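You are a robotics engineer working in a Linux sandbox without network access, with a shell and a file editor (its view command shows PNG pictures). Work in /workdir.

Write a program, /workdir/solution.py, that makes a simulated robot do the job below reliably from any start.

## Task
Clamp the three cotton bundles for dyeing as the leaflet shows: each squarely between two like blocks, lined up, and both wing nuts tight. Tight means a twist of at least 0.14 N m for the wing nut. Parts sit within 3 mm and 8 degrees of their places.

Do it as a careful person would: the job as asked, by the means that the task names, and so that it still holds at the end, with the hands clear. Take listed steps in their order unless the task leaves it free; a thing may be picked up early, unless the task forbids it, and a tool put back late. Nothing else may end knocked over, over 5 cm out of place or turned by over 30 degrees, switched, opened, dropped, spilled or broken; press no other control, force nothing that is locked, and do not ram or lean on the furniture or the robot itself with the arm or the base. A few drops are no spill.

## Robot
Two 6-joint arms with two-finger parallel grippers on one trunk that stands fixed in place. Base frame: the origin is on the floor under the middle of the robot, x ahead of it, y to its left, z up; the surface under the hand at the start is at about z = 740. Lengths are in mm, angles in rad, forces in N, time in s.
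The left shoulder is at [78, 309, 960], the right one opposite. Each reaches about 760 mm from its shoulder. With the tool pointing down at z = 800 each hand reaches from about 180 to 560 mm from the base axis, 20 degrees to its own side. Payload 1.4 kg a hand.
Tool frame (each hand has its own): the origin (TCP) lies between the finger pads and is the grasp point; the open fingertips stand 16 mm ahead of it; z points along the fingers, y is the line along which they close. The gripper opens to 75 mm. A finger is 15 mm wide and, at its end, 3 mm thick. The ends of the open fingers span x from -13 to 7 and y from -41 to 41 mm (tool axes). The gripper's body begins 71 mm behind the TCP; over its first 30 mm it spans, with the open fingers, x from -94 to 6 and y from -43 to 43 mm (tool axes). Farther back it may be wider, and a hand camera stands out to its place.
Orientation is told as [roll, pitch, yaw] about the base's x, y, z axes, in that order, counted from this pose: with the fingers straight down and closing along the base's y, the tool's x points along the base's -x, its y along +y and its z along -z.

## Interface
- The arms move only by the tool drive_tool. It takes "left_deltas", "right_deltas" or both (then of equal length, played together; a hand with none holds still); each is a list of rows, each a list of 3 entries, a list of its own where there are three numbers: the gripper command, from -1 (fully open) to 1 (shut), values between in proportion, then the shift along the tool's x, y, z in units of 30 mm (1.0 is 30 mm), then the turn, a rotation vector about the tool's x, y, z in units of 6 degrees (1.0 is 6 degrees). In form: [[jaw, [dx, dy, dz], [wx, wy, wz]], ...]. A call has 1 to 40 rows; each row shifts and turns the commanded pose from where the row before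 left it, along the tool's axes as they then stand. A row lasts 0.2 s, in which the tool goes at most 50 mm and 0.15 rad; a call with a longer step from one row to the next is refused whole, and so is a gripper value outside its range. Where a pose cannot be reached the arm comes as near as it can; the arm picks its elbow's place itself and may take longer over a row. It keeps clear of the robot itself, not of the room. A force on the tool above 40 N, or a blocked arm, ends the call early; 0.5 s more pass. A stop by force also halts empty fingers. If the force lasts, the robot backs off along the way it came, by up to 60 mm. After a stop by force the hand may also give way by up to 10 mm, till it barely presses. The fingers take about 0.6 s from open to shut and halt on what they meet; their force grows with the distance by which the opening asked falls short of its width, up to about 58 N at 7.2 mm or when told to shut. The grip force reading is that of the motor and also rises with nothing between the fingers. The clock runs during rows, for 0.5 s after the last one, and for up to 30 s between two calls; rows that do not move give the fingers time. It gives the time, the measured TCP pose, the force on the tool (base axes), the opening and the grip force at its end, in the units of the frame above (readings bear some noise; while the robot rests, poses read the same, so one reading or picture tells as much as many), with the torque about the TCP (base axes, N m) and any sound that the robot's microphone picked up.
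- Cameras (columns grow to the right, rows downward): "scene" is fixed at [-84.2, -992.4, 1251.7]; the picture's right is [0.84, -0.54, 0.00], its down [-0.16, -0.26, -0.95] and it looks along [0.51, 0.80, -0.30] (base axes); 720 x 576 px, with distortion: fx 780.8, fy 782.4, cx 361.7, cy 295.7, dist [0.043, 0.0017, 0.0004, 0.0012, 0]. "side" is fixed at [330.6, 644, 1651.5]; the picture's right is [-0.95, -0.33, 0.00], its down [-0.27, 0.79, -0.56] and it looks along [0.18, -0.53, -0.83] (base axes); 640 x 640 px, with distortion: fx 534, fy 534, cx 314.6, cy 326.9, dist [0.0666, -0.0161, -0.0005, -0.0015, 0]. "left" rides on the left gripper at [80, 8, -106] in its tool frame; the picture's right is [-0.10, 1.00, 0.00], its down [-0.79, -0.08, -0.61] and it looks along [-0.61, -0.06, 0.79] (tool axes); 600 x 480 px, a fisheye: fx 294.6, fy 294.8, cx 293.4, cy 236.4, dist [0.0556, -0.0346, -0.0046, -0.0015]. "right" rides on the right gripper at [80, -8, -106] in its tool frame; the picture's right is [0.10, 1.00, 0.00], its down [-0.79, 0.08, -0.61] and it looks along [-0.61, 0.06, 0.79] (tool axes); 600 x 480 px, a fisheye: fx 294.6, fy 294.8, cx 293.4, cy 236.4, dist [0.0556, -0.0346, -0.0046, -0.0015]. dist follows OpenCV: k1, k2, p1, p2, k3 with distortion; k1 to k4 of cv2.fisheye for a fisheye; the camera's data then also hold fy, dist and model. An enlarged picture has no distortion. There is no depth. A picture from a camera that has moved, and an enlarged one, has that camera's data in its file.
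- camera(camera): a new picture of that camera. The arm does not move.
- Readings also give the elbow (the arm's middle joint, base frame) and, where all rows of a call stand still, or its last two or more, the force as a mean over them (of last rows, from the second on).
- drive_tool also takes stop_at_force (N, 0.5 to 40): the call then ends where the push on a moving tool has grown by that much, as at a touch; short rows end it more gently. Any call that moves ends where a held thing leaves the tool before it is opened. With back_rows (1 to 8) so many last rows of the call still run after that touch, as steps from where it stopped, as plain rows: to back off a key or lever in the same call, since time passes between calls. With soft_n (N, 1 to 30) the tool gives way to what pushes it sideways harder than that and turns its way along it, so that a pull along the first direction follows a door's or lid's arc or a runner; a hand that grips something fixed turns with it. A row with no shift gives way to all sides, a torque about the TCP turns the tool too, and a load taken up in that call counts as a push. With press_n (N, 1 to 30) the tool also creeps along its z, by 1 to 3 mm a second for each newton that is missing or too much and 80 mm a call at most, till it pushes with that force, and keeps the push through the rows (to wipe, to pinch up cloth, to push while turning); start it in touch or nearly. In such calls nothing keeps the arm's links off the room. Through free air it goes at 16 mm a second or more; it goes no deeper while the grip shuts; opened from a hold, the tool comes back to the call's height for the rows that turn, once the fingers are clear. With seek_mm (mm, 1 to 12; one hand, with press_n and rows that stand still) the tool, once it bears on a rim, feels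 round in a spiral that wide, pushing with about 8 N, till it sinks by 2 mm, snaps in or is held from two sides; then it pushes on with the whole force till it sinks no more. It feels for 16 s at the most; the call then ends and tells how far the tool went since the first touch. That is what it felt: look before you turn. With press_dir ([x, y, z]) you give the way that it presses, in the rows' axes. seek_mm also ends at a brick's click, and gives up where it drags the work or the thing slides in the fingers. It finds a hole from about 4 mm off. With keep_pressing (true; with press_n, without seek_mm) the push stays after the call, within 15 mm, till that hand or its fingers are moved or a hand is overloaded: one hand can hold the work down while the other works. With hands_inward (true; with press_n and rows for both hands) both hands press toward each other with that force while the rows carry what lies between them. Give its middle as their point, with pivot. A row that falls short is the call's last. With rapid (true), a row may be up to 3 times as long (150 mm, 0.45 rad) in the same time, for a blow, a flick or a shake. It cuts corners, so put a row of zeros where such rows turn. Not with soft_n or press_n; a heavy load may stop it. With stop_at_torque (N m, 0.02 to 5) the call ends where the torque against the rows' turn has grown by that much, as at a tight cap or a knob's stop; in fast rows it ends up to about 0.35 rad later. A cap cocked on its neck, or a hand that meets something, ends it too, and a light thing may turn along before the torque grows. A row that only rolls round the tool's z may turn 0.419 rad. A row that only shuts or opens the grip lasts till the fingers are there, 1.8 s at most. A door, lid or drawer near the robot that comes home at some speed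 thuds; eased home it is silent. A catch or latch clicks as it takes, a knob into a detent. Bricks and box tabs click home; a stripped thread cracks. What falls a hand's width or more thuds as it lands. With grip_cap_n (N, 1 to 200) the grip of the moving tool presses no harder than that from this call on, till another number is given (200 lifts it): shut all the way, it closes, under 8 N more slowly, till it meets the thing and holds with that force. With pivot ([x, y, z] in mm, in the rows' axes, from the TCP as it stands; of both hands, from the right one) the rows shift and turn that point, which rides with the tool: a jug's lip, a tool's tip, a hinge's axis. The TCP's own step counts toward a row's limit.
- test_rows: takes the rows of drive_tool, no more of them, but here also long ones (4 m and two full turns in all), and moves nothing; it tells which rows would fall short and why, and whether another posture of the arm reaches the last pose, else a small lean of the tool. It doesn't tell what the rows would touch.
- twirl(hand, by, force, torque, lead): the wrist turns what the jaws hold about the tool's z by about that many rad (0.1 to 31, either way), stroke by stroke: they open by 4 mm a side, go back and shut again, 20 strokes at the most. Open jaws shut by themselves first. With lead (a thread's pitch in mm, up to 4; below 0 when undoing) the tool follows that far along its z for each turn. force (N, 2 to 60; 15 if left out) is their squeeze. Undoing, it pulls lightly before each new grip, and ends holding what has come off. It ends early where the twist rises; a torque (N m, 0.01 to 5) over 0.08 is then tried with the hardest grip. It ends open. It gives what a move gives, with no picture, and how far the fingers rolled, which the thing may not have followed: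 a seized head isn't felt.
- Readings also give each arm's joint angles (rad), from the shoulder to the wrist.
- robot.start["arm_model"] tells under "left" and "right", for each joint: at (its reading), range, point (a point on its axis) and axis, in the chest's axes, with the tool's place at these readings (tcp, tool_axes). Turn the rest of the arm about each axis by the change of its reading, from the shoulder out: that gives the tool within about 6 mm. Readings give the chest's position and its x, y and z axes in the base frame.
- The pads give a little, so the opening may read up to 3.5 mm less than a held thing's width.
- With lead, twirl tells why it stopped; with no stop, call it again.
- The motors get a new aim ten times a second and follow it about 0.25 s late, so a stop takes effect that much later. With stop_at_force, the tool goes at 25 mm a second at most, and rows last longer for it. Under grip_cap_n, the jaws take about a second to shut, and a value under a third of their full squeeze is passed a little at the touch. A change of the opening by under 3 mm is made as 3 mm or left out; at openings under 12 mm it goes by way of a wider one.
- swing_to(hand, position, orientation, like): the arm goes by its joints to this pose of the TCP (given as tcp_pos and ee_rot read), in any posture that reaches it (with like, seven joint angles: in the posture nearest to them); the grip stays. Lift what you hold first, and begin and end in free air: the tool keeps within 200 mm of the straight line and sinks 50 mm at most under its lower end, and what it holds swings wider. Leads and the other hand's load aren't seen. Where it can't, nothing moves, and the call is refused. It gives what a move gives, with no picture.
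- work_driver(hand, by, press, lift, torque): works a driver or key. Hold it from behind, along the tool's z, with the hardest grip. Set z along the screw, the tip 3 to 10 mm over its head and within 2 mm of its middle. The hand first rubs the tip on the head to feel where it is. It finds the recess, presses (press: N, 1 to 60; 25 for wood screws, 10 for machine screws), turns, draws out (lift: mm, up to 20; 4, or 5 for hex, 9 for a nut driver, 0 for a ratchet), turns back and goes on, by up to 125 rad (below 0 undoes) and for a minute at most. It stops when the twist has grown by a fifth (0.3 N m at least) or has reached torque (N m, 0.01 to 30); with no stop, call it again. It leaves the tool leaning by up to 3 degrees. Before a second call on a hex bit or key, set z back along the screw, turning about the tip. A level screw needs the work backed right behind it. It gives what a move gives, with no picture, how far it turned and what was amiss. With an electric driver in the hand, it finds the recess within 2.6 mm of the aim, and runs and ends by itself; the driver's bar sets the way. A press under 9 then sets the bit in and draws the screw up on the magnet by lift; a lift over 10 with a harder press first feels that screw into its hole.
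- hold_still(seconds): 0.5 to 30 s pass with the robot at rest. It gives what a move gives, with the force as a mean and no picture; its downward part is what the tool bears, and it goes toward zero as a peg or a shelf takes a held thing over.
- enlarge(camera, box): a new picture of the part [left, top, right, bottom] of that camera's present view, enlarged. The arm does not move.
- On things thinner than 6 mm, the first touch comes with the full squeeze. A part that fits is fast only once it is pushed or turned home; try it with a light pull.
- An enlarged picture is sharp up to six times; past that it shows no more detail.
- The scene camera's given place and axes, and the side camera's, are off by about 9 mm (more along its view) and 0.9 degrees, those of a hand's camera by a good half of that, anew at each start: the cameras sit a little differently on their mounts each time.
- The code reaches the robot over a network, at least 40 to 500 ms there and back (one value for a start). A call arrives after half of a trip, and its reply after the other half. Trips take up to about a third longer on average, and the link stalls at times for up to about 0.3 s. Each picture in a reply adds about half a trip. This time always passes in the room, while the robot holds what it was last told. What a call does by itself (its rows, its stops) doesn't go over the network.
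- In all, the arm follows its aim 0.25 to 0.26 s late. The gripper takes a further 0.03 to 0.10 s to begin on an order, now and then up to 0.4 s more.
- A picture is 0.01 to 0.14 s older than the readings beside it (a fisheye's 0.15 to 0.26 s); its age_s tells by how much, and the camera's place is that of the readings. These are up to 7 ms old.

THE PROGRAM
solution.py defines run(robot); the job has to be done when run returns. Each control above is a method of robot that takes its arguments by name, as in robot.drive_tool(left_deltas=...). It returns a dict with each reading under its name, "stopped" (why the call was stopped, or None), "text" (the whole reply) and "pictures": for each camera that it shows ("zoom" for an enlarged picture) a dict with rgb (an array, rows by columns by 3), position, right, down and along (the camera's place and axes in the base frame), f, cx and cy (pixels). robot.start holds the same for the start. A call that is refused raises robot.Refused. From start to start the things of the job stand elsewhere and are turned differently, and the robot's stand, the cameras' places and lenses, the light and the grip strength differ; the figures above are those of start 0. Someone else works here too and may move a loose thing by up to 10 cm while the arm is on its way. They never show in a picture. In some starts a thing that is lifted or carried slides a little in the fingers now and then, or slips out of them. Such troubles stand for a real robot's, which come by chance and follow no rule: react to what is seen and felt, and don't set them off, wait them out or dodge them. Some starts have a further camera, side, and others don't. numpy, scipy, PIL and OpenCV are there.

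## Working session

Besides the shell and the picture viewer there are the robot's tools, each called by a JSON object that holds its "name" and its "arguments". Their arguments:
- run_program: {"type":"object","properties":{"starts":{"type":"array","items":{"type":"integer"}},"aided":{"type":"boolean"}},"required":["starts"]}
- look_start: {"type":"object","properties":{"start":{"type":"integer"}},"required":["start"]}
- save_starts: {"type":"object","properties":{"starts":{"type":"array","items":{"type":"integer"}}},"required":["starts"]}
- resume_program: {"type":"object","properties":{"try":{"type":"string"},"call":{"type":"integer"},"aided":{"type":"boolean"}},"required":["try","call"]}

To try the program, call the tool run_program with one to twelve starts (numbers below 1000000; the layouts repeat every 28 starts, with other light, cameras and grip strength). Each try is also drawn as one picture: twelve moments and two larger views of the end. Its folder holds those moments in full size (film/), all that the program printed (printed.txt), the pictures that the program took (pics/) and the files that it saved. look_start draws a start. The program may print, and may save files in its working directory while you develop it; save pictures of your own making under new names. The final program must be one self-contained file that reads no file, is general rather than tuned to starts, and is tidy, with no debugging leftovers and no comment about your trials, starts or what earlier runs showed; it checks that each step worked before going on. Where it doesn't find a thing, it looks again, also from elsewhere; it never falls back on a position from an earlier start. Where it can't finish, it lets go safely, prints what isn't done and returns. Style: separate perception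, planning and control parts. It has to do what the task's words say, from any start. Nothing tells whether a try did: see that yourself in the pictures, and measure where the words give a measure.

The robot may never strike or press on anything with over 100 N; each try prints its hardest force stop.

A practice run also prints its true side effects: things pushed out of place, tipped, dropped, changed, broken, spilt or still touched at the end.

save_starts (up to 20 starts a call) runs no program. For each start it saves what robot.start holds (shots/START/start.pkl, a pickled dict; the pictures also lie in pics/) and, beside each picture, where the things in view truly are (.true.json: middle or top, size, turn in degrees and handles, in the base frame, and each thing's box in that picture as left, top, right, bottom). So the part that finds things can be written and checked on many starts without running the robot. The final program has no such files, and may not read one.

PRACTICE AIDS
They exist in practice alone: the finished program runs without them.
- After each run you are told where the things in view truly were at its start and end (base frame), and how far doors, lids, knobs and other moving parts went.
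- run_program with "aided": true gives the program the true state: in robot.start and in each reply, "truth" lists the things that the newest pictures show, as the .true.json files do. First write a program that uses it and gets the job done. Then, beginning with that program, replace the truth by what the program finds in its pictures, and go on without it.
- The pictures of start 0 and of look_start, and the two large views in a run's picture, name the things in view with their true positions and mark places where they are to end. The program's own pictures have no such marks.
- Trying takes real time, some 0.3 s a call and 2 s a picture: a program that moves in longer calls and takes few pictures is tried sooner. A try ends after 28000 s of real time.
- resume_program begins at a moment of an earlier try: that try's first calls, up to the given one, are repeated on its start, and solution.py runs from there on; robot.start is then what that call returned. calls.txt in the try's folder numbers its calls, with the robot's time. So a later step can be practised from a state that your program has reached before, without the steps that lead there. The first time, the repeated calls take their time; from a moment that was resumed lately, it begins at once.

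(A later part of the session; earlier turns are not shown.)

```bash
cd /workdir && cat dev/p7_job.py
```

```text
# ======================================================================================
# The job
# ======================================================================================

# Poses for looking over the table: azimuth to the arm's own side, radius, height, pitch.
LOOKOUTS = [(-22, 340, 930, 15), (-22, 460, 910, 15), (15, 400, 930, 15), (-45, 400, 900, 15),
            (0, 270, 900, 8), (35, 330, 900, 15), (0, 500, 880, 22)]
TRIES = 16
JUST_SET = spread(1.5, 1.5, 2.5, 2.5)
JOGGED = spread(0.7, 0.1, 0.05, 0.3)
STACKED = spread(1.5, 0.25, 0.3, 2.5)
SEATED = spread(0.35, 0.2, 0.2, 0.2)
DRAGGED = spread(4, 0.1, 0.05, 1.8)
KNOCKED = spread(4, 0.3, 0.5, 8)
FIRST_TURNS = [(60 * DEG, 0.5), (50 * DEG, 3), (70 * DEG, 1)]      # angle, and how far the nut is pressed on
MOST_STROKES = 30
ARM_STIFFNESS = 4.6                      # N to a millimetre of bending that the readings do not show
TIGHT, AMPLY_TIGHT = 0.14, 0.26          # N m


class Unfinished(Exception):
    """The job cannot be brought to its end."""


@dataclass
class Slot:
    """A place on the base, and the part that has been brought there."""
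    label: str
    shape: Shape
    place: np.ndarray
    tolerance: float = 2.0               # how far off the part may lie; it widens with each attempt
    lead: float = 0.0                    # how far beyond the place it is laid, as seen from the arm
    part: Part = None
    brought: list = field(default_factory=list)      # the part of each attempt
    tight: bool = False

    @property
    def is_pocket(self):
        return self.place[2, 3] < BOARD_TOP


def leaflet_slots():
    """The places in the order in which the leaflet fills them."""
    def blocks(label, z, **limits):
        return [Slot(f'{label} {shape.name} block', shape, shift(*POCKETS[shape.name], z), **limits)
                for shape in BLOCKS]

    bundles = [Slot(f'bundle on the {name} block', BUNDLE, shift(x, 0, POCKET_FLOOR + 16), tolerance=1.15)
               for name, (x, _) in POCKETS.items()]
    bar = Slot('bar', BAR, shift(z=POCKET_FLOOR + 52))
    nuts = [Slot(f'wing nut by the {name} blocks', NUT, shift(x, 0, BAR_TOP))
            for name, x in zip(('round', 'triangle'), STUDS)]
    # The bar may carry the upper blocks along by the play of its holes, toward the arm that turns the nuts.
    upper = blocks('upper', POCKET_FLOOR + 36, tolerance=0.9, lead=0.7)
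    return blocks('lower', POCKET_FLOOR) + bundles + upper + [bar] + nuts


class Job:
    def __init__(self, robot):
        self.scene = Scene(robot)
        self.base = self.scene.base
        self.planner = Planner(self.scene)
        self.hands = {arm: Hand(robot, self.planner, arm) for arm in self.scene.arms}
        self.slots = leaflet_slots()
        self.taken_from = None

    def hand_for(self, arm):
        """This arm's hand, once the other one is out of its way."""
        for other, hand in self.hands.items():
            if other is not arm and not hand.parked():
                hand.park()
        return self.hands[arm]

    # ---------------------------------------------------------------- looking

    def look_from(self, arm, azimuth, radius, z, pitch):
        hand = self.hand_for(arm)
        azimuth *= DEG * arm.side
        hand.set_opening(WIDEST_OPENING)
        hand.travel(tool_pose(arm.point(azimuth, radius, z), azimuth, pitch * DEG))
        if not arm.calibrated:
            self.scene.calibrate_camera(arm)
        self.scene.scan(arm)

    def search(self):
        """Look from one place after another until every part is found."""
        for lookout, arm in itertools.product(LOOKOUTS, self.scene.arms):
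            if not self.scene.missing():
                return
            self.look_from(arm, *lookout)

    def survey(self):
        for arm in self.scene.arms:
            self.scene.calibrate_camera(arm)
            self.scene.scan(arm)
        for arm, lookout in itertools.product(self.scene.arms, LOOKOUTS[:3]):
            self.look_from(arm, *lookout)
        self.search()
        for arm in self.scene.arms:
            arm.errors.loosen(0.2 * ARM_ERRORS)
        return True

    def inspect(self, arm, part):
        """Measure a part that the hand stands over."""
        (part if part.holder is None else self.base).local.loosen(NUDGED)
        seen = part in self.scene.scan(arm)
        if part.found and (part.holder is not None or part.shape is NUT):
            seen = self.scene.measure_closely(arm, part)
        if not seen and part.holder is self.base:
            self.hands[arm].rise(LOOK_HEIGHT)
            seen = self.scene.measure_afresh(arm, part)
        if not seen:
            part.lose()
            raise Trouble(f'the {part.shape.name} is not where it was')

    def check_hold(self, arm, part):
        """Measure how the part sits in the fingers."""
        if not self.scene.follow(arm, part):
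            raise Trouble(f'the {part.shape.name} is not seen in the hand')

    # ---------------------------------------------------------------- taking and setting down

    def stand_over(self, hand, part, grasp):
        """Bring the tool by sight to above a pose that is given in the part's frame; gives that pose."""
        planned = part.pose
        tool = planned @ grasp
        for _ in range(3):
            hand.travel(shift(z=LOOK_HEIGHT) @ tool)
            self.inspect(hand.arm, part)
            aimed, tool = tool, part.shape.turned_like(part.pose, planned) @ grasp
            change = twist_between(aimed, tool)
            if length(change[:3]) > 30 or length(change[3:]) > 0.3:
                break
            if length(change[:3]) < 2.5:
                return tool
        raise Trouble(f'the {part.shape.name} has moved')

    def take(self, part, move):
        hand, grip = self.hand_for(move.arm), GRIPS[part.shape.name]
        self.planner.failed_grasps.append(part.pose @ move.grasp)
        hand.set_opening(grip.opening)
        tool = self.stand_over(hand, part, move.grasp)
        if self.planner.clearance(gripper_shape(grip.opening), tool, part) < 0.5:
            raise Trouble(f'no room to take the {part.shape.name}')
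        hand.drive([tool], speed=SLOW)
        if abs(hand.close(grip.force) - grip.width + 1) > 5:
            raise Trouble(f'the fingers missed the {part.shape.name}')
        self.planner.failed_grasps.pop()
        if part.holder is None:
            self.taken_from = flat_on_table(part.pose)
        part.put(hand.arm, part.pose, spread(1.5, 0.5, 1.5, 2))
        if part.shape is BAR:
            part.local.reset(squared_in_jaws(part.local.value), 0.6 * part.play())
        hand.rise(LOOK_HEIGHT)

    def let_go(self, hand, part, holder):
        part.put(holder, part.pose, JUST_SET)
        hand.open(GRIPS[part.shape.name].release)
        hand.rise(LOOK_HEIGHT)

    def set_down(self, part, goal):
        """Set a held part on the table."""
        hand = self.hands[part.holder]
        goal = self.planner.best_turn(hand.arm, part, goal, inverse(part.local.value))[1]
        hand.travel(shift(z=LOOK_HEIGHT) @ goal @ inverse(part.local.value))
        self.scene.scan(hand.arm)
        if not self.scene.follow(hand.arm, part) and not hand.feels(part):
            raise Trouble(f'the {part.shape.name} has slipped out of the hand')
        hand.touch_down(goal @ inverse(part.local.value))
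        self.let_go(hand, part, None)
        part.put(None, flat_on_table(part.pose), NUDGED)

    def draw_in(self, part, arm, tools):
        """Set the shut fingers on the part or behind it, and draw it along."""
        hand, planned = self.hand_for(arm), part.position
        hand.set_opening(GRIPS[part.shape.name].opening)
        self.stand_over(hand, part, inverse(part.pose) @ tools[0])
        tools = [shift(*part.position - planned) @ tool for tool in tools]
        hand.close(20)
        tips = apply(tools[0], SHUT_TIPS)
        draw = hand.hook if tips[:, 2].min() < part.position[2] + 2 * HOOK_HEIGHT else hand.drag
        step = apply(draw(tools), SHUT_TIPS).mean(0) - tips.mean(0)
        part.put(None, shift(*step[:2]) @ part.pose, spread(8, 0.3, 0.3, 10))
        hand.rise(LOOK_HEIGHT)
        hand.open(WIDEST_OPENING)
        self.inspect(arm, part)

    def bring(self, part, receiver, final_goal=None, kept_free=()):
        """Bring a part to where the receiving arm can take it, or a step nearer to that."""
        if move := self.planner.relay(part, receiver, final_goal, kept_free):
            self.take(part, move)
            self.set_down(part, move.goal)
        elif way := self.planner.drag(part, receiver):
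            self.draw_in(part, *way)
        else:
            raise Trouble(f'no way to move the {part.shape.name}')

    # ---------------------------------------------------------------- the base

    def slide_base(self, path):
        move = self.planner.stud_grasp(path)
        if move is None:
            raise Trouble('no stud is within reach')
        hand = self.hand_for(move.arm)
        hand.set_opening(40)
        hand.drive([self.stand_over(hand, self.base, move.grasp)], speed=SLOW)
        if not 2 < hand.close(STUD_GRIP.force) < 9:
            raise Trouble('the fingers missed the stud')
        hand.drive([place @ move.grasp for place in path], speed=SLOW)
        self.base.put(None, path[-1], spread(8, 0.3, 0.3, 8))
        hand.open(40)
        hand.rise(LOOK_HEIGHT + 20)
        self.inspect(hand.arm, self.base)

    def position_base(self, leeway=0):
        """One step toward having the base where an arm reaches all of it; tells whether it is there."""
        if not self.base.found:
            raise Trouble('the base is not found')
        if self.planner.stretch(self.planner.builder(self.base.pose), self.base.pose)[0] <= leeway:
            return True
        path, in_way = self.planner.base_move()
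        if in_way:
            self.bring(in_way[0], self.planner.builder(path[-1]), kept_free=[(BASE, place) for place in path])
        elif path:
            self.slide_base(path)
        return path is None

    # ---------------------------------------------------------------- stacking

    def sight(self, arm, part):
        """Measure both the held part and the base."""
        self.base.local.loosen(JOGGED)
        part.local.loosen(0.3 * IN_FINGERS)
        if part.shape is NUT:
            self.scene.measure_clamp(arm)
            return self.scene.measure_stud(arm, part)
        seen = any(other is self.base or other.settled for other in self.scene.scan(arm))
        self.check_hold(arm, part)
        return seen

    def line_up(self, hand, part, place, within, rounds=5):
        """Bring the held part by sight to a place in the base's frame."""
        for _ in range(rounds):
            hand.travel(self.base.pose @ place @ inverse(part.local.value))
            if not self.sight(hand.arm, part) and within > 2:
                self.base.found = False
                raise Trouble('the base is not where it was')
            miss = twist_between(self.base.pose @ place, part.pose)
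            log('  line_up', _fmt(miss))
            if length(miss[:2]) < within and 20 * abs(miss[5]) < within:
                return

    def aim(self, slot):
        """Where in the base's frame the slot's part is to be laid."""
        azimuth = self.planner.builder(self.base.pose).polar(self.base.position)[0]
        return shift(*slot.lead * heading(azimuth - yaw_of(self.base.pose))) @ slot.place

    def insert(self, part, slot):
        hand = self.hands[part.holder]
        goal = self.planner.best_turn(hand.arm, part, self.base.pose @ self.aim(slot), inverse(part.local.value))[1]
        place = inverse(self.base.pose) @ goal
        self.line_up(hand, part, shift(z=35) @ place, 6)
        if slot.is_pocket:
            self.line_up(hand, part, shift(z=10) @ place, 0.5)
            hand.drive([self.base.pose @ shift(z=-0.5) @ place @ inverse(part.local.value)], speed=CREEP)
        else:
            self.line_up(hand, part, shift(z=16) @ place, 2)
            self.line_up(hand, part, shift(z=1.5) @ place, 0.6 * slot.tolerance, rounds=8)
        log('  down', _fmt(twist_between(self.base.pose @ place, part.pose)))
        self.let_go(hand, part, self.base)
        if not slot.is_pocket:
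            part.local.reset(level_pose(*part.local.value[:2, 3], place[2, 3], yaw_of(part.local.value)), STACKED)
        self.inspect(hand.arm, part)

    def watch(self, hand, stands, bar):
        """Measure the bar and the base from each stand; gives where its holes are from the studs' tips."""
        self.base.local.loosen(0.5 * JOGGED)
        bar.local.loosen(0.3 * bar.play())
        if isinstance(bar.holder, Arm):
            bar.holder.drift.loosen(0.5 * DRIFT)
        seen = False
        for stand in sorted(stands, key=lambda stand: length((stand - hand.arm.pose)[:3, 3])):
            if length((stand - hand.arm.pose)[:3, 3]) > 15:
                hand.travel(stand)
            seen |= self.scene.measure_ends(hand.arm, bar)
        if not seen:
            raise Trouble('the bar is not seen over the base')
        holes = apply(inverse(self.base.pose) @ bar.pose, [(x, 0, 0) for x in STUDS])
        misses = holes[np.argsort(holes[:, 0])] - [(x, 0, STUD_TOP) for x in STUDS]
        log('  watch', misses[0], misses[1], _err(self, bar)[-45:])
        return misses

    def fit_bar(self, bar, slot):
        hand = self.hands[bar.holder]
        goal = self.planner.best_turn(hand.arm, bar, self.base.pose @ slot.place, inverse(bar.local.value))[1]
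        turned = pose((inverse(self.base.pose) @ goal)[:3, :3])

        def over_studs(first, second):
            """The tool's pose at which the holes are so high over the studs' tips."""
            lean = shift(z=STUD_TOP + (first + second) / 2) @ turn(y=(first - second) / (STUDS[1] - STUDS[0]))
            return self.base.pose @ lean @ turned @ inverse(bar.local.value)

        def engage(end, *heights):
            hand.drive([over_studs(*heights)], speed=CREEP)
            for width in (3.0, 4.5, None):
                if watch()[end, 2] < -2.8:
                    return True
                if width:
                    hand.stir(over_studs(*heights), width)
            return False

        hand.travel(over_studs(22, 28))
        watcher = next(other for other in self.hands.values() if other is not hand)
        watcher.set_opening(WIDEST_OPENING)
        stands = self.planner.watch_poses(watcher.arm, hand.arm, over_studs(8, 8))
        watch = functools.partial(self.watch, watcher, stands, bar)
        for _ in range(4):
            watch()
            for _ in range(3):
                hand.travel(over_studs(4, 10))
                if np.abs((watch() - [(0, 0, 4), (0, 0, 10)]) * (1, 1, 0.5)).max() < 1.0:
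                    break
            if engage(0, -5, 3) and engage(1, -7, -5):
                hand.drive([over_studs(-12, -12)], speed=CREEP)
                if watch()[:, 2].max() < -8:
                    break
            hand.rise(30, CREEP)
        else:
            raise Trouble('the bar does not go over the studs')
        hand.drive([over_studs(*[slot.place[2, 3] - STUD_TOP - 0.5] * 2)], speed=CREEP)
        self.let_go(hand, bar, self.base)
        watch()

    def sits(self, part, slot, leeway=0.0):
        if part.shape is NUT:
            return part.holder is self.base
        miss = twist_between(slot.shape.turned_like(self.aim(slot), part.local.value), part.local.value)
        log('  sits', slot.label, _fmt(miss))
        allowed = min(slot.tolerance + leeway + 0.2 * (len(slot.brought) - 1), 2.4)
        level = abs(miss[2]) < 2.5 and length(miss[3:5]) < 3.5 * DEG
        return level and length(miss[:2]) < allowed and abs(miss[5]) < 4 * DEG

    def stacks(self):
        """For each pocket, the filled slots that lie loose on its block, from the bottom up."""
        return [[slot for slot in pair if slot.part] for pair in zip(self.slots[3:6], self.slots[6:9])]

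    def doubt_stacks(self):
        """Until the bar holds the stacks down, a thing that falls may have shifted them."""
        if not self.scene.bar.settled:
            for slot in itertools.chain(*self.stacks()):
                slot.part.put(self.base, slot.part.pose, KNOCKED)

    def stacks_in_doubt(self):
        return [stack for stack in self.stacks() if not all(slot.part.settled for slot in stack)]

    def review(self, stack):
        """Measure a stack anew; a slot whose part is out of place counts as empty, like the one above it."""
        hand, top = self.hand_for(self.planner.builder(self.base.pose)), stack[-1].part.position
        hand.set_opening(WIDEST_OPENING)
        hand.travel(tool_pose(top + (0, 0, 20 + LOOK_HEIGHT), hand.arm.polar(top)[0], PITCHES[0]))
        self.base.local.loosen(NUDGED)
        self.scene.scan(hand.arm)
        for slot in reversed(stack):
            if not self.scene.follow(hand.arm, slot.part):
                slot.part.lose()
        sound, gone = True, not all(slot.part.found for slot in stack)
        for slot in stack:
            sound = slot.part.settled = sound and slot.part.found and self.sits(slot.part, slot, leeway=0.5)
            if not sound:
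                slot.part = None
        if gone:
            raise Trouble('a stack has been knocked down')

    def fill(self):
        """One step toward having a part in the first empty slot; tells whether it is there."""
        if not self.position_base(leeway=math.inf if self.scene.bar.settled else 12):
            return False
        if self.scene.bar in self.scene.on_table():
            for stack in self.stacks_in_doubt():
                self.review(stack)
        slot = next(slot for slot in self.slots if slot.part is None)
        if len(slot.brought) > TRIES:
            raise Unfinished(f'the {slot.label} does not stay in place')
        if slot.brought and not slot.brought[-1].found:
            # It is not on the table, so it may lie in the slot, and nothing else must be laid there.
            slot.brought[-1].put(self.base, self.base.pose @ slot.place, 2 * JUST_SET)
            slot.brought[-1].found = True
        strays = self.scene.standing(*self.scene.on_table(), *(other.part for other in self.slots))
        if strays and (self.stacks_in_doubt() or [part.shape for part in strays] != [slot.shape]):
            self.bring(max(strays, key=self.height_on_base), self.planner.builder(self.base.pose))
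            return False
        parts = strays or [part for part in self.scene.on_table() if part.shape is slot.shape]
        if not parts:
            raise Trouble(f'no {slot.shape.name} is found')
        return self.supply(slot, parts)

    def supply(self, slot, parts):
        """Lay the handiest of the parts in the slot, or bring one nearer; tells whether the slot is filled."""
        goal = self.base.pose @ slot.place
        moves = [(self.planner.direct(part, goal), part) for part in parts]
        moves = [(move, part) for move, part in moves if move]
        if not moves:
            part = min(parts, key=lambda part: min(arm.polar(part.position)[1] for arm in self.scene.arms))
            self.bring(part, self.planner.builder(self.base.pose), goal)
            return False
        move, part = min(moves, key=lambda option: option[0].cost)
        self.take(part, move)
        self.check_hold(move.arm, part)
        slot.brought.append(part)
        {BAR: self.fit_bar, NUT: self.start_nut}.get(part.shape, self.insert)(part, slot)
        if not self.sits(part, slot):
            return False
        slot.part, part.settled = part, part.shape is not NUT
        if slot.is_pocket or part.shape is BAR:
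            part.local.reset(slot.shape.turned_like(slot.place, part.local.value), SEATED)
        return True

    # ---------------------------------------------------------------- the nuts

    def height_on_base(self, part):
        return apply(inverse(self.base.pose), part.position)[2]

    def is_on_stud(self, hand, nut):
        """Whether the pressed nut has sunk over the stud's tip, allowing for the give of the arm."""
        give = max(0.0, hand.reply[hand.arm.name + '_force'][2]) / ARM_STIFFNESS
        self.base.local.loosen(DRAGGED)
        self.sight(hand.arm, nut)
        log('  pressed', _abs(shift(z=-STUD_TOP) @ inverse(self.base.pose) @ nut.pose), 'give %.1f' % give)
        return self.height_on_base(nut) + give < STUD_TOP - 2

    def start_nut(self, nut, slot):
        """Set the held nut on its stud and give it its first half turn."""
        hand, tip = self.hands[nut.holder], shift(slot.place[0, 3], 0, STUD_TOP)
        for _ in range(4):
            room = self.planner.stroke_room(hand.arm, self.base.pose @ tip @ inverse(nut.local.value))
            place = tip @ turn(z=2 * STROKE_END - room)
            self.line_up(hand, nut, shift(z=30) @ place, 6)
            self.line_up(hand, nut, shift(z=12) @ place, 0.6)
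            with contextlib.suppress(Trouble):
                hand.drive([self.base.pose @ shift(z=-2.5) @ place @ inverse(nut.local.value)], speed=CREEP)
            turned = sum(hand.screw(nut.position, angle, advance)[0] for angle, advance in FIRST_TURNS)
            if self.is_on_stud(hand, nut):
                break
            # The nut stays pressed while it is turned back, so that one which is wedged cannot swing the clamp round.
            hand.screw(nut.position, -turned, 0)
            hand.rise(25, CREEP)
            self.base.local.loosen(2 * DRAGGED)
        else:
            raise Trouble('the nut does not go on the stud')
        on_base = inverse(self.base.pose) @ nut.pose
        self.let_go(hand, nut, self.base)
        nut.local.reset(level_pose(tip[0, 3], 0, on_base[2, 3], yaw_of(on_base)), spread(0.2, 1.5, 0.5, 4))

    def follow_nut(self, arm, nut):
        """Measure a nut on its stud, and the clamp, which may have been dragged or turned."""
        nut.local.loosen(spread(0, 0.2, 0, 6))
        self.base.local.loosen(DRAGGED)
        if not self.scene.measure_stud(arm, nut):
            self.base.local.loosen(4 * DRAGGED)
            if not (self.scene.measure_clamp(arm) and self.scene.measure_stud(arm, nut)):
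                raise Trouble('the nut is not seen on its stud')
        log('  nut', _abs(nut.local.value), 'base', _abs(self.base.pose))

    def grip_nut(self, hand, nut, grasp):
        """Open the fingers, turn them back round the nut, and grip it for a new stroke.

        Looking from both ends of the stroke tells how the hand's axis leans from the stud's.
        """
        arm, grip = hand.arm, GRIPS['nut']
        hand.open(grip.release)
        self.follow_nut(arm, nut)
        hand.drive(self.planner.sweep(arm, arm.pose, self.planner.stroke_start(arm, nut.pose, grasp)))
        self.follow_nut(arm, nut)
        hand.drive([NUT.turned_like(nut.pose, arm.pose @ inverse(grasp)) @ grasp], speed=CREEP)
        if abs(hand.close(grip.force) - grip.width + 1) > 3:
            raise Trouble('the fingers missed the wings')

    def turn_nut(self, hand, nut, home, torques):
        """One stroke, in smaller steps the nearer the nut is to tight; tells whether it came tight.

        The loose clamp slips on the table at about 0.25 N m, so a nut that turns the clamp along is tight too.
        A hand that keeps pulling one way rocks the clamp till the stacks creep, so the stroke draws toward home.
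        """
        clamp_yaw, step = yaw_of(self.base.pose), math.pi
        hub, aim = apply(inverse(hand.arm.pose), nut.position), nut.position[:2]
        homeward = unit(home - aim) * min(1.2 * length(home - aim), 3.0)
        while (room := self.planner.stroke_room(hand.arm, hand.arm.pose)) > 3 * DEG:
            bearing = torques[-1] - np.median(torques) > 0.07
            if self.height_on_base(nut) < BAR_TOP + 2 or step < math.pi:
                step = 3 * DEG if bearing else 12 * DEG
            angle, axis = min(step, room), apply(hand.arm.pose, hub)
            aim = aim + homeward * angle / math.pi
            advance = THREAD_PITCH * angle / (2 * math.pi) + 0.25 * bearing
            turned, torque = hand.screw(axis, angle, advance, aim - axis[:2])
            if abs(hand.arm.opening - GRIPS['nut'].width) > 4:
                raise Trouble('the wings slipped out of the fingers')
            nut.local.value = nut.local.value @ level_pose(0, 0, -THREAD_PITCH * turned / (2 * math.pi), -turned)
            torques.append(torque)
            held_up = turned < angle - 4 * DEG
            if torque > 0.11 or held_up:
                self.follow_nut(hand.arm, nut)
                twist = torque - np.median(torques)
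                log('  twist %.2f' % twist, 'along %.1f' % (wrap(clamp_yaw - yaw_of(self.base.pose)) / DEG))
                if self.height_on_base(nut) < BAR_TOP + 3 and (
                        twist > AMPLY_TIGHT or torque > TIGHT and wrap(clamp_yaw - yaw_of(self.base.pose)) > 2.5 * DEG):
                    return True
                if held_up and step < math.pi:
                    raise Trouble('the hand is held up')
                step = min(step, 12 * DEG) if held_up else step
        return False

    def tighten(self, slot):
        """Screw the nut down stroke by stroke until it is tight."""
        nut, move = slot.part, self.planner.turning(slot.part)
        if move is None:
            raise Trouble('the nut is out of reach')
        hand, torques = self.hand_for(move.arm), [0.03]
        hand.set_opening(GRIPS['nut'].release)
        hand.travel(shift(z=30) @ self.planner.stroke_start(hand.arm, nut.pose, move.grasp))
        self.follow_nut(hand.arm, nut)
        home = nut.position[:2]
        for _ in range(MOST_STROKES):
            self.grip_nut(hand, nut, move.grasp)
            if self.turn_nut(hand, nut, home, torques):
                hand.open(GRIPS['nut'].release)
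                hand.rise(LOOK_HEIGHT)
                slot.tight = True
                return True
        raise Trouble('the nut does not come tight')

    # ---------------------------------------------------------------- the whole

    def empty_hands(self):
        """Put back what the hands hold, and note what they have lost."""
        for arm, hand in self.hands.items():
            for part in self.scene.parts:
                if part.holder is arm and hand.feels(part):
                    self.set_down(part, self.taken_from)
                elif part.holder is arm:
                    part.lose()
                    self.doubt_stacks()
            if hand.jaw > 0.99:
                hand.open(min(WIDEST_OPENING, arm.opening + 14))

    def recover(self, afresh):
        """Empty the hands, and find what is missing, or else everything afresh."""
        self.empty_hands()
        if afresh:
            self.scene.forget()
        for arm, hand in self.hands.items():
            if arm.pose[2, 3] < TABLE_Z + 130 and self.scene.missing():
                hand.rise(TABLE_Z + 140 - arm.pose[2, 3], FAST)
                self.scene.scan(arm)
        self.search()

    def persist(self, step, *arguments):
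        """Repeat a step until it tells that it is done."""
        trouble, troubles = None, 0
        for _ in range(TRIES):
            try:
                if trouble:
                    self.recover(afresh=troubles % 4 == 0)
                trouble = None
                if step(*arguments):
                    return
            except Trouble as error:
                trouble, troubles = error, troubles + 1
        raise Unfinished(trouble or 'a step did not work out')

    def stand_back(self):
        with contextlib.suppress(Trouble):
            self.empty_hands()
        for hand in self.hands.values():
            with contextlib.suppress(Trouble):
                hand.park()

    def run(self):
        try:
            self.persist(self.survey)
            self.persist(self.position_base)
            while not all(slot.part for slot in self.slots):
                self.persist(self.fill)
            for slot in self.slots[-2:]:
                self.persist(self.tighten, slot)
        except Unfinished as reason:
            print(f'Stopped: {reason}.')
        self.stand_back()
        undone = [f'the {slot.label} is not in place' for slot in self.slots if slot.part is None]
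        undone += [f'the {slot.label} is not tight' for slot in self.slots[-2:] if not slot.tight]
        if undone:
            print('Not done: ' + '; '.join(undone) + '.')
        else:
            print('The three bundles are clamped and both wing nuts are tight.')


def run(robot):
    Job(robot).run()
```

```bash
cd /workdir && cat dev/p6_control.py && cat dev/p3_arm.py
```

```text
# ======================================================================================
# Control
# ======================================================================================

FAST, SLOW, CREEP = 36.0, 12.0, 4.0      # millimetres in a row
ROW_TURN = 0.13
MOST_ROWS = 40
LEAST_ELBOW = 0.28                       # an arm that is straighter than this gets out of control


class Trouble(Exception):
    """A step went wrong, and has to be planned anew."""


def steps_between(start, end, speed):
    """The poses along a straight move, one for each row."""
    twist = twist_between(start, end)
    count = max(1, math.ceil(max(length(twist[:3]) / speed, length(twist[3:]) / ROW_TURN)))
    return [start @ twist_pose(twist * (k + 1) / count) for k in range(count)]


class Hand:
    """Moves an arm's tool to true poses, and works its gripper."""

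    def __init__(self, robot, planner, arm):
        self.robot, self.planner, self.arm = robot, planner, arm
        self.jaw = -1.0
        self.reply = robot.start

    def _send(self, twists, **options):
        rows = [[self.jaw, (twist[:3] / 30).tolist(), (twist[3:] / (6 * DEG)).tolist()] for twist in twists]
        try:
            self.reply = self.robot.drive_tool(**{self.arm.name + '_deltas': rows}, **options)
        except self.robot.Refused as refusal:
            raise Trouble(str(refusal)) from refusal
        self.arm.note(self.reply)

    def _wait(self, rows, **options):
        self._send(np.zeros((rows, 6)), **options)

    def drive(self, *legs, speed=FAST, rest=2, **options):
        """Go along each leg, a list of poses, with a pause between one leg and the next."""
        reads = [self.arm.read]
        for leg in legs:
            for read in map(self.arm.reading_for, leg):
                if self.arm.joints(read)[2] < LEAST_ELBOW:
                    raise Trouble('the arm is too short for that')
                reads += steps_between(reads[-1], read, speed)
            reads.append(reads[-1])
        reads += reads[-1:] * (rest - 1)
        for first in range(0, len(reads) - 1, MOST_ROWS):
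            batch = reads[first:first + MOST_ROWS + 1]
            self._send(map(twist_between, batch, batch[1:]), **options)
            if self.reply['stopped']:
                raise Trouble(self.reply['stopped'])
            if length((self.arm.read - batch[-1])[:3, 3]) > 18:
                raise Trouble('the arm did not get there')

    def _run_up(self, goal):
        """A pose from which the joints come to the goal always the same way, which takes up their play."""
        sideways = heading(self.arm.polar(goal[:3, 3])[0] + math.pi / 2)
        return pose(rotation((0, 0, 1 * DEG)) @ goal[:3, :3], goal[:3, 3] + 4 * sideways + (0, 0, 6))

    def travel(self, goal):
        """Go to a pose in free air, over the top of whatever stands between."""
        goal = self.planner.within_reach(self.arm, goal)
        run_up = self._run_up(goal)
        step = twist_between(self.arm.pose, goal)
        near = length((goal - self.arm.pose)[:2, 3]) < 12 and length(step[3:]) < 0.2
        route = [] if near else self.planner.route(self.arm, run_up)
        self.drive(*[leg for leg in (route[:1], route[1:], [run_up], [goal]) if leg])

    def rise(self, height, speed=SLOW):
        self.drive([self.planner.within_reach(self.arm, shift(z=height) @ self.arm.pose)], speed=speed)

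    def touch_down(self, tool):
        """Come down to a pose, or to where the held part meets the table before that."""
        self.drive([shift(z=7) @ tool], speed=SLOW, rest=1)
        with contextlib.suppress(Trouble):
            self.drive([tool], speed=CREEP / 2, stop_at_force=12)

    def stir(self, tool, width):
        """Circle ever wider about a pose, so that a hole which rests on a stud finds it."""
        self.drive([shift(*(1 + (width - 1) * share) * heading(6 * math.pi * share)) @ tool
                    for share in np.linspace(0, 1, 34)] + [tool], speed=SLOW)

    def hook(self, tools):
        """Come down behind a part, go along the poses, and lift off; gives the pose reached."""
        self.drive(tools[:1], tools[1:], speed=SLOW)
        reached = self.arm.pose
        self.rise(LOOK_HEIGHT)
        return reached

    def drag(self, tools):
        """Go along the poses while pressing down lightly, make up for the lag, and lift off; gives the pose reached."""
        def pressing():
            return {'press_n': 5, 'press_dir': (-self.arm.pose[2, :3]).tolist()}

        self.drive([shift(z=3) @ tools[0]], speed=SLOW, rest=1)
        self._wait(6, **pressing())
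        for leg in (tools, tools[-1:]):
            sunk = shift(z=(self.arm.pose - leg[0])[2, 3])
            with contextlib.suppress(Trouble):
                self.drive([sunk @ tool for tool in leg], speed=2 * CREEP, **pressing())
        reached = self.arm.pose
        with contextlib.suppress(Trouble):
            self.rise(LOOK_HEIGHT)
        return reached

    def screw(self, axis, angle, advance, sideways=(0.0, 0.0)):
        """Turn clockwise about the upright line through a point, which meanwhile sinks and shifts sideways.

        Gives the angle turned, and the torque against it.  A sharp rise of the torque ends the turn.
        """
        start, shares = self.arm.pose, np.linspace(0, 1, 1 + math.ceil(abs(angle) / 0.12))[1:]
        guard = {'stop_at_torque': 0.15} if abs(angle) > 0.5 else {}
        with contextlib.suppress(Trouble):
            self.drive([level_pose(*axis + share * np.r_[sideways, -advance], -share * angle) @ shift(*-axis) @ start
                        for share in shares], rest=3, **guard)
        turned = wrap(tool_yaw(start) - tool_yaw(self.arm.pose) - angle / 2) + angle / 2
        return turned, self.reply[self.arm.name + '_wrist_torque'][2]

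    def set_opening(self, opening):
        """The fingers go to this opening during the next move."""
        self.jaw = 1 - 2 * opening / WIDEST_OPENING

    def open(self, opening):
        self.set_opening(opening)
        self._wait(3)

    def close(self, force):
        """Shut the fingers with this force; gives the width of what they hold."""
        self.jaw = 1.0
        self._wait(6, grip_cap_n=force)
        return self.arm.opening

    def feels(self, part):
        """Whether the fingers stand as far apart as the part is wide."""
        return abs(self.arm.opening - GRIPS[part.shape.name].width) < 6

    def parked(self):
        azimuth, radius = self.arm.polar(self.arm.pose[:3, 3])
        return azimuth * self.arm.side > 0 and self.arm.pose[2, 3] > TABLE_Z + 150

    def park(self):
        azimuth = 25 * DEG * self.arm.side
        self.travel(tool_pose(self.arm.point(azimuth, 280, 940), azimuth, PITCHES[0]))


# ======================================================================================
# Perception: one estimate of the arms' errors and the parts' places
# ======================================================================================

UNKNOWNS = 132


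class Estimate:
    """A Kalman filter over everything that the pictures tell about."""

    def __init__(self):
        self.covariance = np.zeros((UNKNOWNS, UNKNOWNS))
        self.unknowns = []

    def doubt(self, uncertain):
        return uncertain.slope @ self.covariance @ uncertain.slope.T + np.diag(np.square([0.1] * 3 + [0.001] * 3))

    def weigh(self, uncertain, fit):
        """The correction of all unknowns that a fit of this pose asks for, its gain, and its surprise."""
        doubt = self.doubt(uncertain)
        axes = np.kron(np.eye(2), uncertain.value[:3, :3].T @ fit.place[:3, :3])
        information = axes @ fit.information @ axes.T
        damping = np.linalg.inv(np.eye(6) + information @ doubt)
        force = damping @ (information @ twist_between(uncertain.value, fit.place) + axes @ fit.pull)
        spread = self.covariance @ uncertain.slope.T
        return spread @ force, spread @ damping @ information @ spread.T, math.sqrt(abs(force @ doubt @ force))

    def absorb(self, uncertain, fit):
        correction, gain, _ = self.weigh(uncertain, fit)
        self.covariance -= (gain + gain.T) / 2
        for unknown in self.unknowns:
            unknown.correct(correction[unknown.rows])


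class Uncertain:
    """A pose, and how a small twist of it depends on the estimate's unknowns."""

    def __init__(self, value, rows=slice(0, 0), slope=0.0):
        self.value = value
        self.slope = np.zeros((6, UNKNOWNS))
        self.slope[:, rows] = slope

    def __matmul__(self, other):
        slope = adjoint(inverse(other.value)) @ self.slope + other.slope
        return Uncertain(self.value @ other.value, slice(None), slope)

    def inverse(self):
        return Uncertain(inverse(self.value), slice(None), -adjoint(self.value) @ self.slope)


class Unknown:
    """A pose or a list of numbers in the estimate; a spread is a list of standard deviations."""

    def __init__(self, estimate, value, spread):
        first = estimate.unknowns[-1].rows.stop if estimate.unknowns else 0
        self.rows = slice(first, first + len(spread))
        self.covariance = estimate.covariance
        self.value = value
        self.loosen(spread)
        estimate.unknowns.append(self)

    def loosen(self, spread, kept=1.0):
        self.covariance[self.rows] *= kept
        self.covariance[:, self.rows] *= kept
        self.covariance[self.rows, self.rows] += np.diag(np.square(spread))

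    def reset(self, value, spread):
        self.value = value
        self.loosen(spread, kept=0.0)

    def correct(self, step):
        self.value = self.value + step if self.value.ndim == 1 else self.value @ twist_pose(step)

    def uncertain(self):
        return Uncertain(self.value, self.rows, np.eye(6))


def spread(sideways, up, tilt, yaw):
    """Standard deviations of a twist, from millimetres and degrees."""
    return np.array([sideways, sideways, up, tilt * DEG, tilt * DEG, yaw * DEG])


SHOULDER_OUT, UPPER_ARM, FOREARM, WRIST_LINK = 20.0, 264.0, 252.2, 74.0
WRIST_IN_TOOL = np.array([-44.0, 0.0, -166.3])
JOINT_RANGES = np.array([(-1.6, 1.6), (-1.2, 1.9), (0.36, 2.65), (-1.1, 1.70), (-1.35, 1.35), (-1.98, 1.98)])
HAND_OUTPOSTS = [(80, 0, -106), (0, 25, -85), (0, -25, -85), (-70, 25, -85), (-70, -25, -85)]
PLATFORM_CORNER = (196, 450, 862)
ARM_ERRORS = np.r_[np.array([0.6, 1.0, 1.0, 4.0, 4.0, 6.0, 1.0, 1.0, 1.0, 0.25, 0.7, 0.25]) * DEG, 20, 20, 20]
DRIFT = spread(1.4, 1.0, 0.3, 0.25)


class Arm:
    """An arm's readings, and how its true pose differs from them.

    The joints are: azimuth, upper arm from upright, bend of elbow, bend of wrist, lean, roll.
    The errors are an offset for each, six terms of sag and a shift of the whole arm; what they
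    leave out is the drift, which holds only near the pose at which it was seen.
    """

    def __init__(self, name, estimate, reply):
        self.name = name
        self.side = 1 if name == 'left' else -1
        self.root = np.array([60.0, 300.0 * self.side, 960.0])
        self.errors = Unknown(estimate, np.zeros(len(ARM_ERRORS)), ARM_ERRORS)
        self.drift = Unknown(estimate, np.eye(4), DRIFT)
        self.mount = Unknown(estimate, np.eye(4), spread(4, 6, 0.5, 0.5))
        self.calibrated = False
        self.read = None
        self.note(reply)
        self.fisheye = View(reply['pictures'][name])
        self.lens = inverse(self.read) @ self.fisheye.pose
        usual = tool_pose(self.point(0.0, 420, 820), 0.0, 0.15)
        position_is_about_right = Fit(usual, 1.0, 1.0, np.diag([1 / 5 ** 2] * 3 + [0] * 3), np.zeros(6))
        estimate.absorb(self.uncertain(usual), position_is_about_right)

    def note(self, reply):
        turned = Rotation.from_euler('xyz', reply[self.name + '_ee_rot']).as_matrix()
        self.opening = reply[self.name + '_grip_width']
        self.note_pose(pose(turned @ FINGERS_DOWN, reply[self.name + '_tcp_pos']))

    def note_pose(self, read):
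        if self.read is not None:
            step = twist_between(self.read, read)
            kept = math.exp(-(length(step[:3]) + 150 * length(step[3:])) / 150)
            self.drift.value = blend(np.eye(4), self.drift.value, kept)
            self.drift.loosen(DRIFT * math.sqrt(1 - kept ** 2), kept)
        self.read = read

    def point(self, azimuth, radius, z):
        return np.r_[(self.root + radius * heading(azimuth))[:2], z]

    def polar(self, point):
        x, y = point[:2] - self.root[:2]
        return math.atan2(y, x), math.hypot(x, y)

    def joints(self, tool):
        """The joint angles for a pose; beyond the arm's length, those of the stretched arm."""
        x, y, z = apply(tool, WRIST_IN_TOOL) - self.root
        azimuth = math.atan2(y, x)
        local = rotation((0, 0, -azimuth)) @ tool[:3, :3]
        lean = math.asin(max(-1.0, min(1.0, local[1, 2])))
        slope = math.atan2(local[0, 2], local[2, 2]) % (2 * math.pi)
        roll = math.atan2(-local[1, 0], local[1, 1])
        out = math.hypot(x, y) - SHOULDER_OUT - WRIST_LINK * math.sin(slope)
        up = z - WRIST_LINK * math.cos(slope)
        cosine = (out * out + up * up - UPPER_ARM ** 2 - FOREARM ** 2) / (2 * UPPER_ARM * FOREARM)
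        elbow = math.acos(max(-1.0, min(1.0, cosine)))
        upper = math.atan2(out, up) - math.atan2(FOREARM * math.sin(elbow), UPPER_ARM + FOREARM * math.cos(elbow))
        return np.array([azimuth, upper, elbow, slope - upper - elbow, lean, roll])

    def forward(self, joints):
        azimuth, upper, elbow, wrist, lean, roll = joints
        slopes = np.cumsum([upper, elbow, wrist])
        links = np.array([UPPER_ARM, FOREARM, WRIST_LINK])
        centre = self.point(azimuth, SHOULDER_OUT + links @ np.sin(slopes), self.root[2] + links @ np.cos(slopes))
        turned = Rotation.from_euler('ZYX', (azimuth, slopes[2], -lean)).as_matrix() @ rotation((0, 0, -roll))
        return pose(turned, centre - turned @ WRIST_IN_TOOL)

    def skeleton(self, tool):
        """Points along the middle of the arm, from the shoulder to the palm and out to the camera."""
        azimuth, upper, elbow = self.joints(tool)[:3]
        knots = [self.point(azimuth, SHOULDER_OUT, self.root[2])]
        for link, slope in ((UPPER_ARM, upper), (FOREARM, upper + elbow)):
            knots.append(knots[-1] + link * (math.sin(slope) * heading(azimuth) + (0, 0, math.cos(slope))))
        knots += list(apply(tool, [WRIST_IN_TOOL, (-44, 0, -80), (60, 0, -106)]))
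        return np.vstack([np.linspace(a, b, 5) for a, b in zip(knots, knots[1:])])

    def true_pose(self, read, errors=None):
        errors = self.errors.value if errors is None else errors
        joints = self.joints(read)
        upper, forearm, hand = np.cumsum(joints[1:4])
        sag = errors[6:12] * np.sin([upper, forearm, hand, joints[5] + math.pi / 2, joints[4], joints[5]])
        bent = joints + errors[:6] + (0, sag[0], sag[1], sag[2] + sag[3], sag[4] + sag[5], 0)
        return shift(*errors[12:]) @ self.forward(bent) @ inverse(self.forward(joints)) @ read

    def reading_for(self, tool, rounds=3):
        """What the arm must read for the tool to truly stand at this pose."""
        read = tool
        for _ in range(rounds):
            read = read @ inverse(self.true_pose(read) @ self.drift.value) @ tool
        return read

    def slack(self, tool):
        """How far the joints stay inside their ranges at this pose; below zero it is out of reach."""
        joints = self.joints(self.reading_for(tool, rounds=1))
        return float(np.minimum(joints - JOINT_RANGES[:, 0], JOINT_RANGES[:, 1] - joints).min())

    def meets_body(self, tool):
        """Whether the camera or the hand would come too near the robot's platform or the arm's own foot."""
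        outposts = apply(self.reading_for(tool, rounds=1), HAND_OUTPOSTS)
        return bool((np.abs(outposts) < PLATFORM_CORNER).all(1).any()) or self.polar(outposts[0])[1] < 105

    @property
    def pose(self):
        return self.true_pose(self.read) @ self.drift.value

    def uncertain(self, read=None):
        read = self.read if read is None else read
        tool = self.true_pose(read)
        slope = [twist_between(tool, self.true_pose(read, self.errors.value + 1e-4 * step)) / 1e-4
                 for step in np.eye(len(ARM_ERRORS))]
        return Uncertain(tool, self.errors.rows, np.transpose(slope)) @ self.drift.uncertain()

    def camera_in_tool(self):
        return Uncertain(self.lens) @ self.mount.uncertain()


ON_TABLE = spread(1000, 0.3, 0.3, 60)
NUDGED = spread(2.5, 0.3, 0.3, 4)
ASKEW = spread(8, 8, 10, 20)
IN_FINGERS = spread(2.5, 2.0, 3, 3)
BAR_IN_FINGERS = np.array([2.5, 0.2, 2.0, 0.3 * DEG, 3 * DEG, 0.15 * DEG])


class Part:
    """A thing of the job.  Its holder is None for the table, else the base or an arm.

    A part that is settled in its place on the base serves as a mark of where the base is.
    """

    def __init__(self, shape, estimate):
        self.shape = shape
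        self.local = Unknown(estimate, np.eye(4), ON_TABLE)
        self.holder = None
        self.found = self.settled = self.went_astray = False

    def put(self, holder, place, doubt):
        """From now on the part moves with this holder; `place` is its pose in the room."""
        self.holder, self.settled = holder, False
        self.local.reset(place if holder is None else inverse(holder.pose) @ place,
                         np.r_[doubt[:5], min(doubt[5], self.shape.symmetry / 4)])

    def lose(self):
        """Nothing is known any more of where the part is."""
        self.put(None, flat_on_table(self.pose), ON_TABLE)
        self.found, self.went_astray = False, True

    def play(self):
        """How the part may shift on its holder."""
        if self.holder is None:
            return NUDGED
        return BAR_IN_FINGERS if self.shape is BAR else IN_FINGERS

    @property
    def pose(self):
        return self.local.value if self.holder is None else self.holder.pose @ self.local.value

    @property
    def position(self):
        return self.pose[:3, 3]

    def uncertain(self):
        return self.local.uncertain() if self.holder is None else self.holder.uncertain() @ self.local.uncertain()
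```

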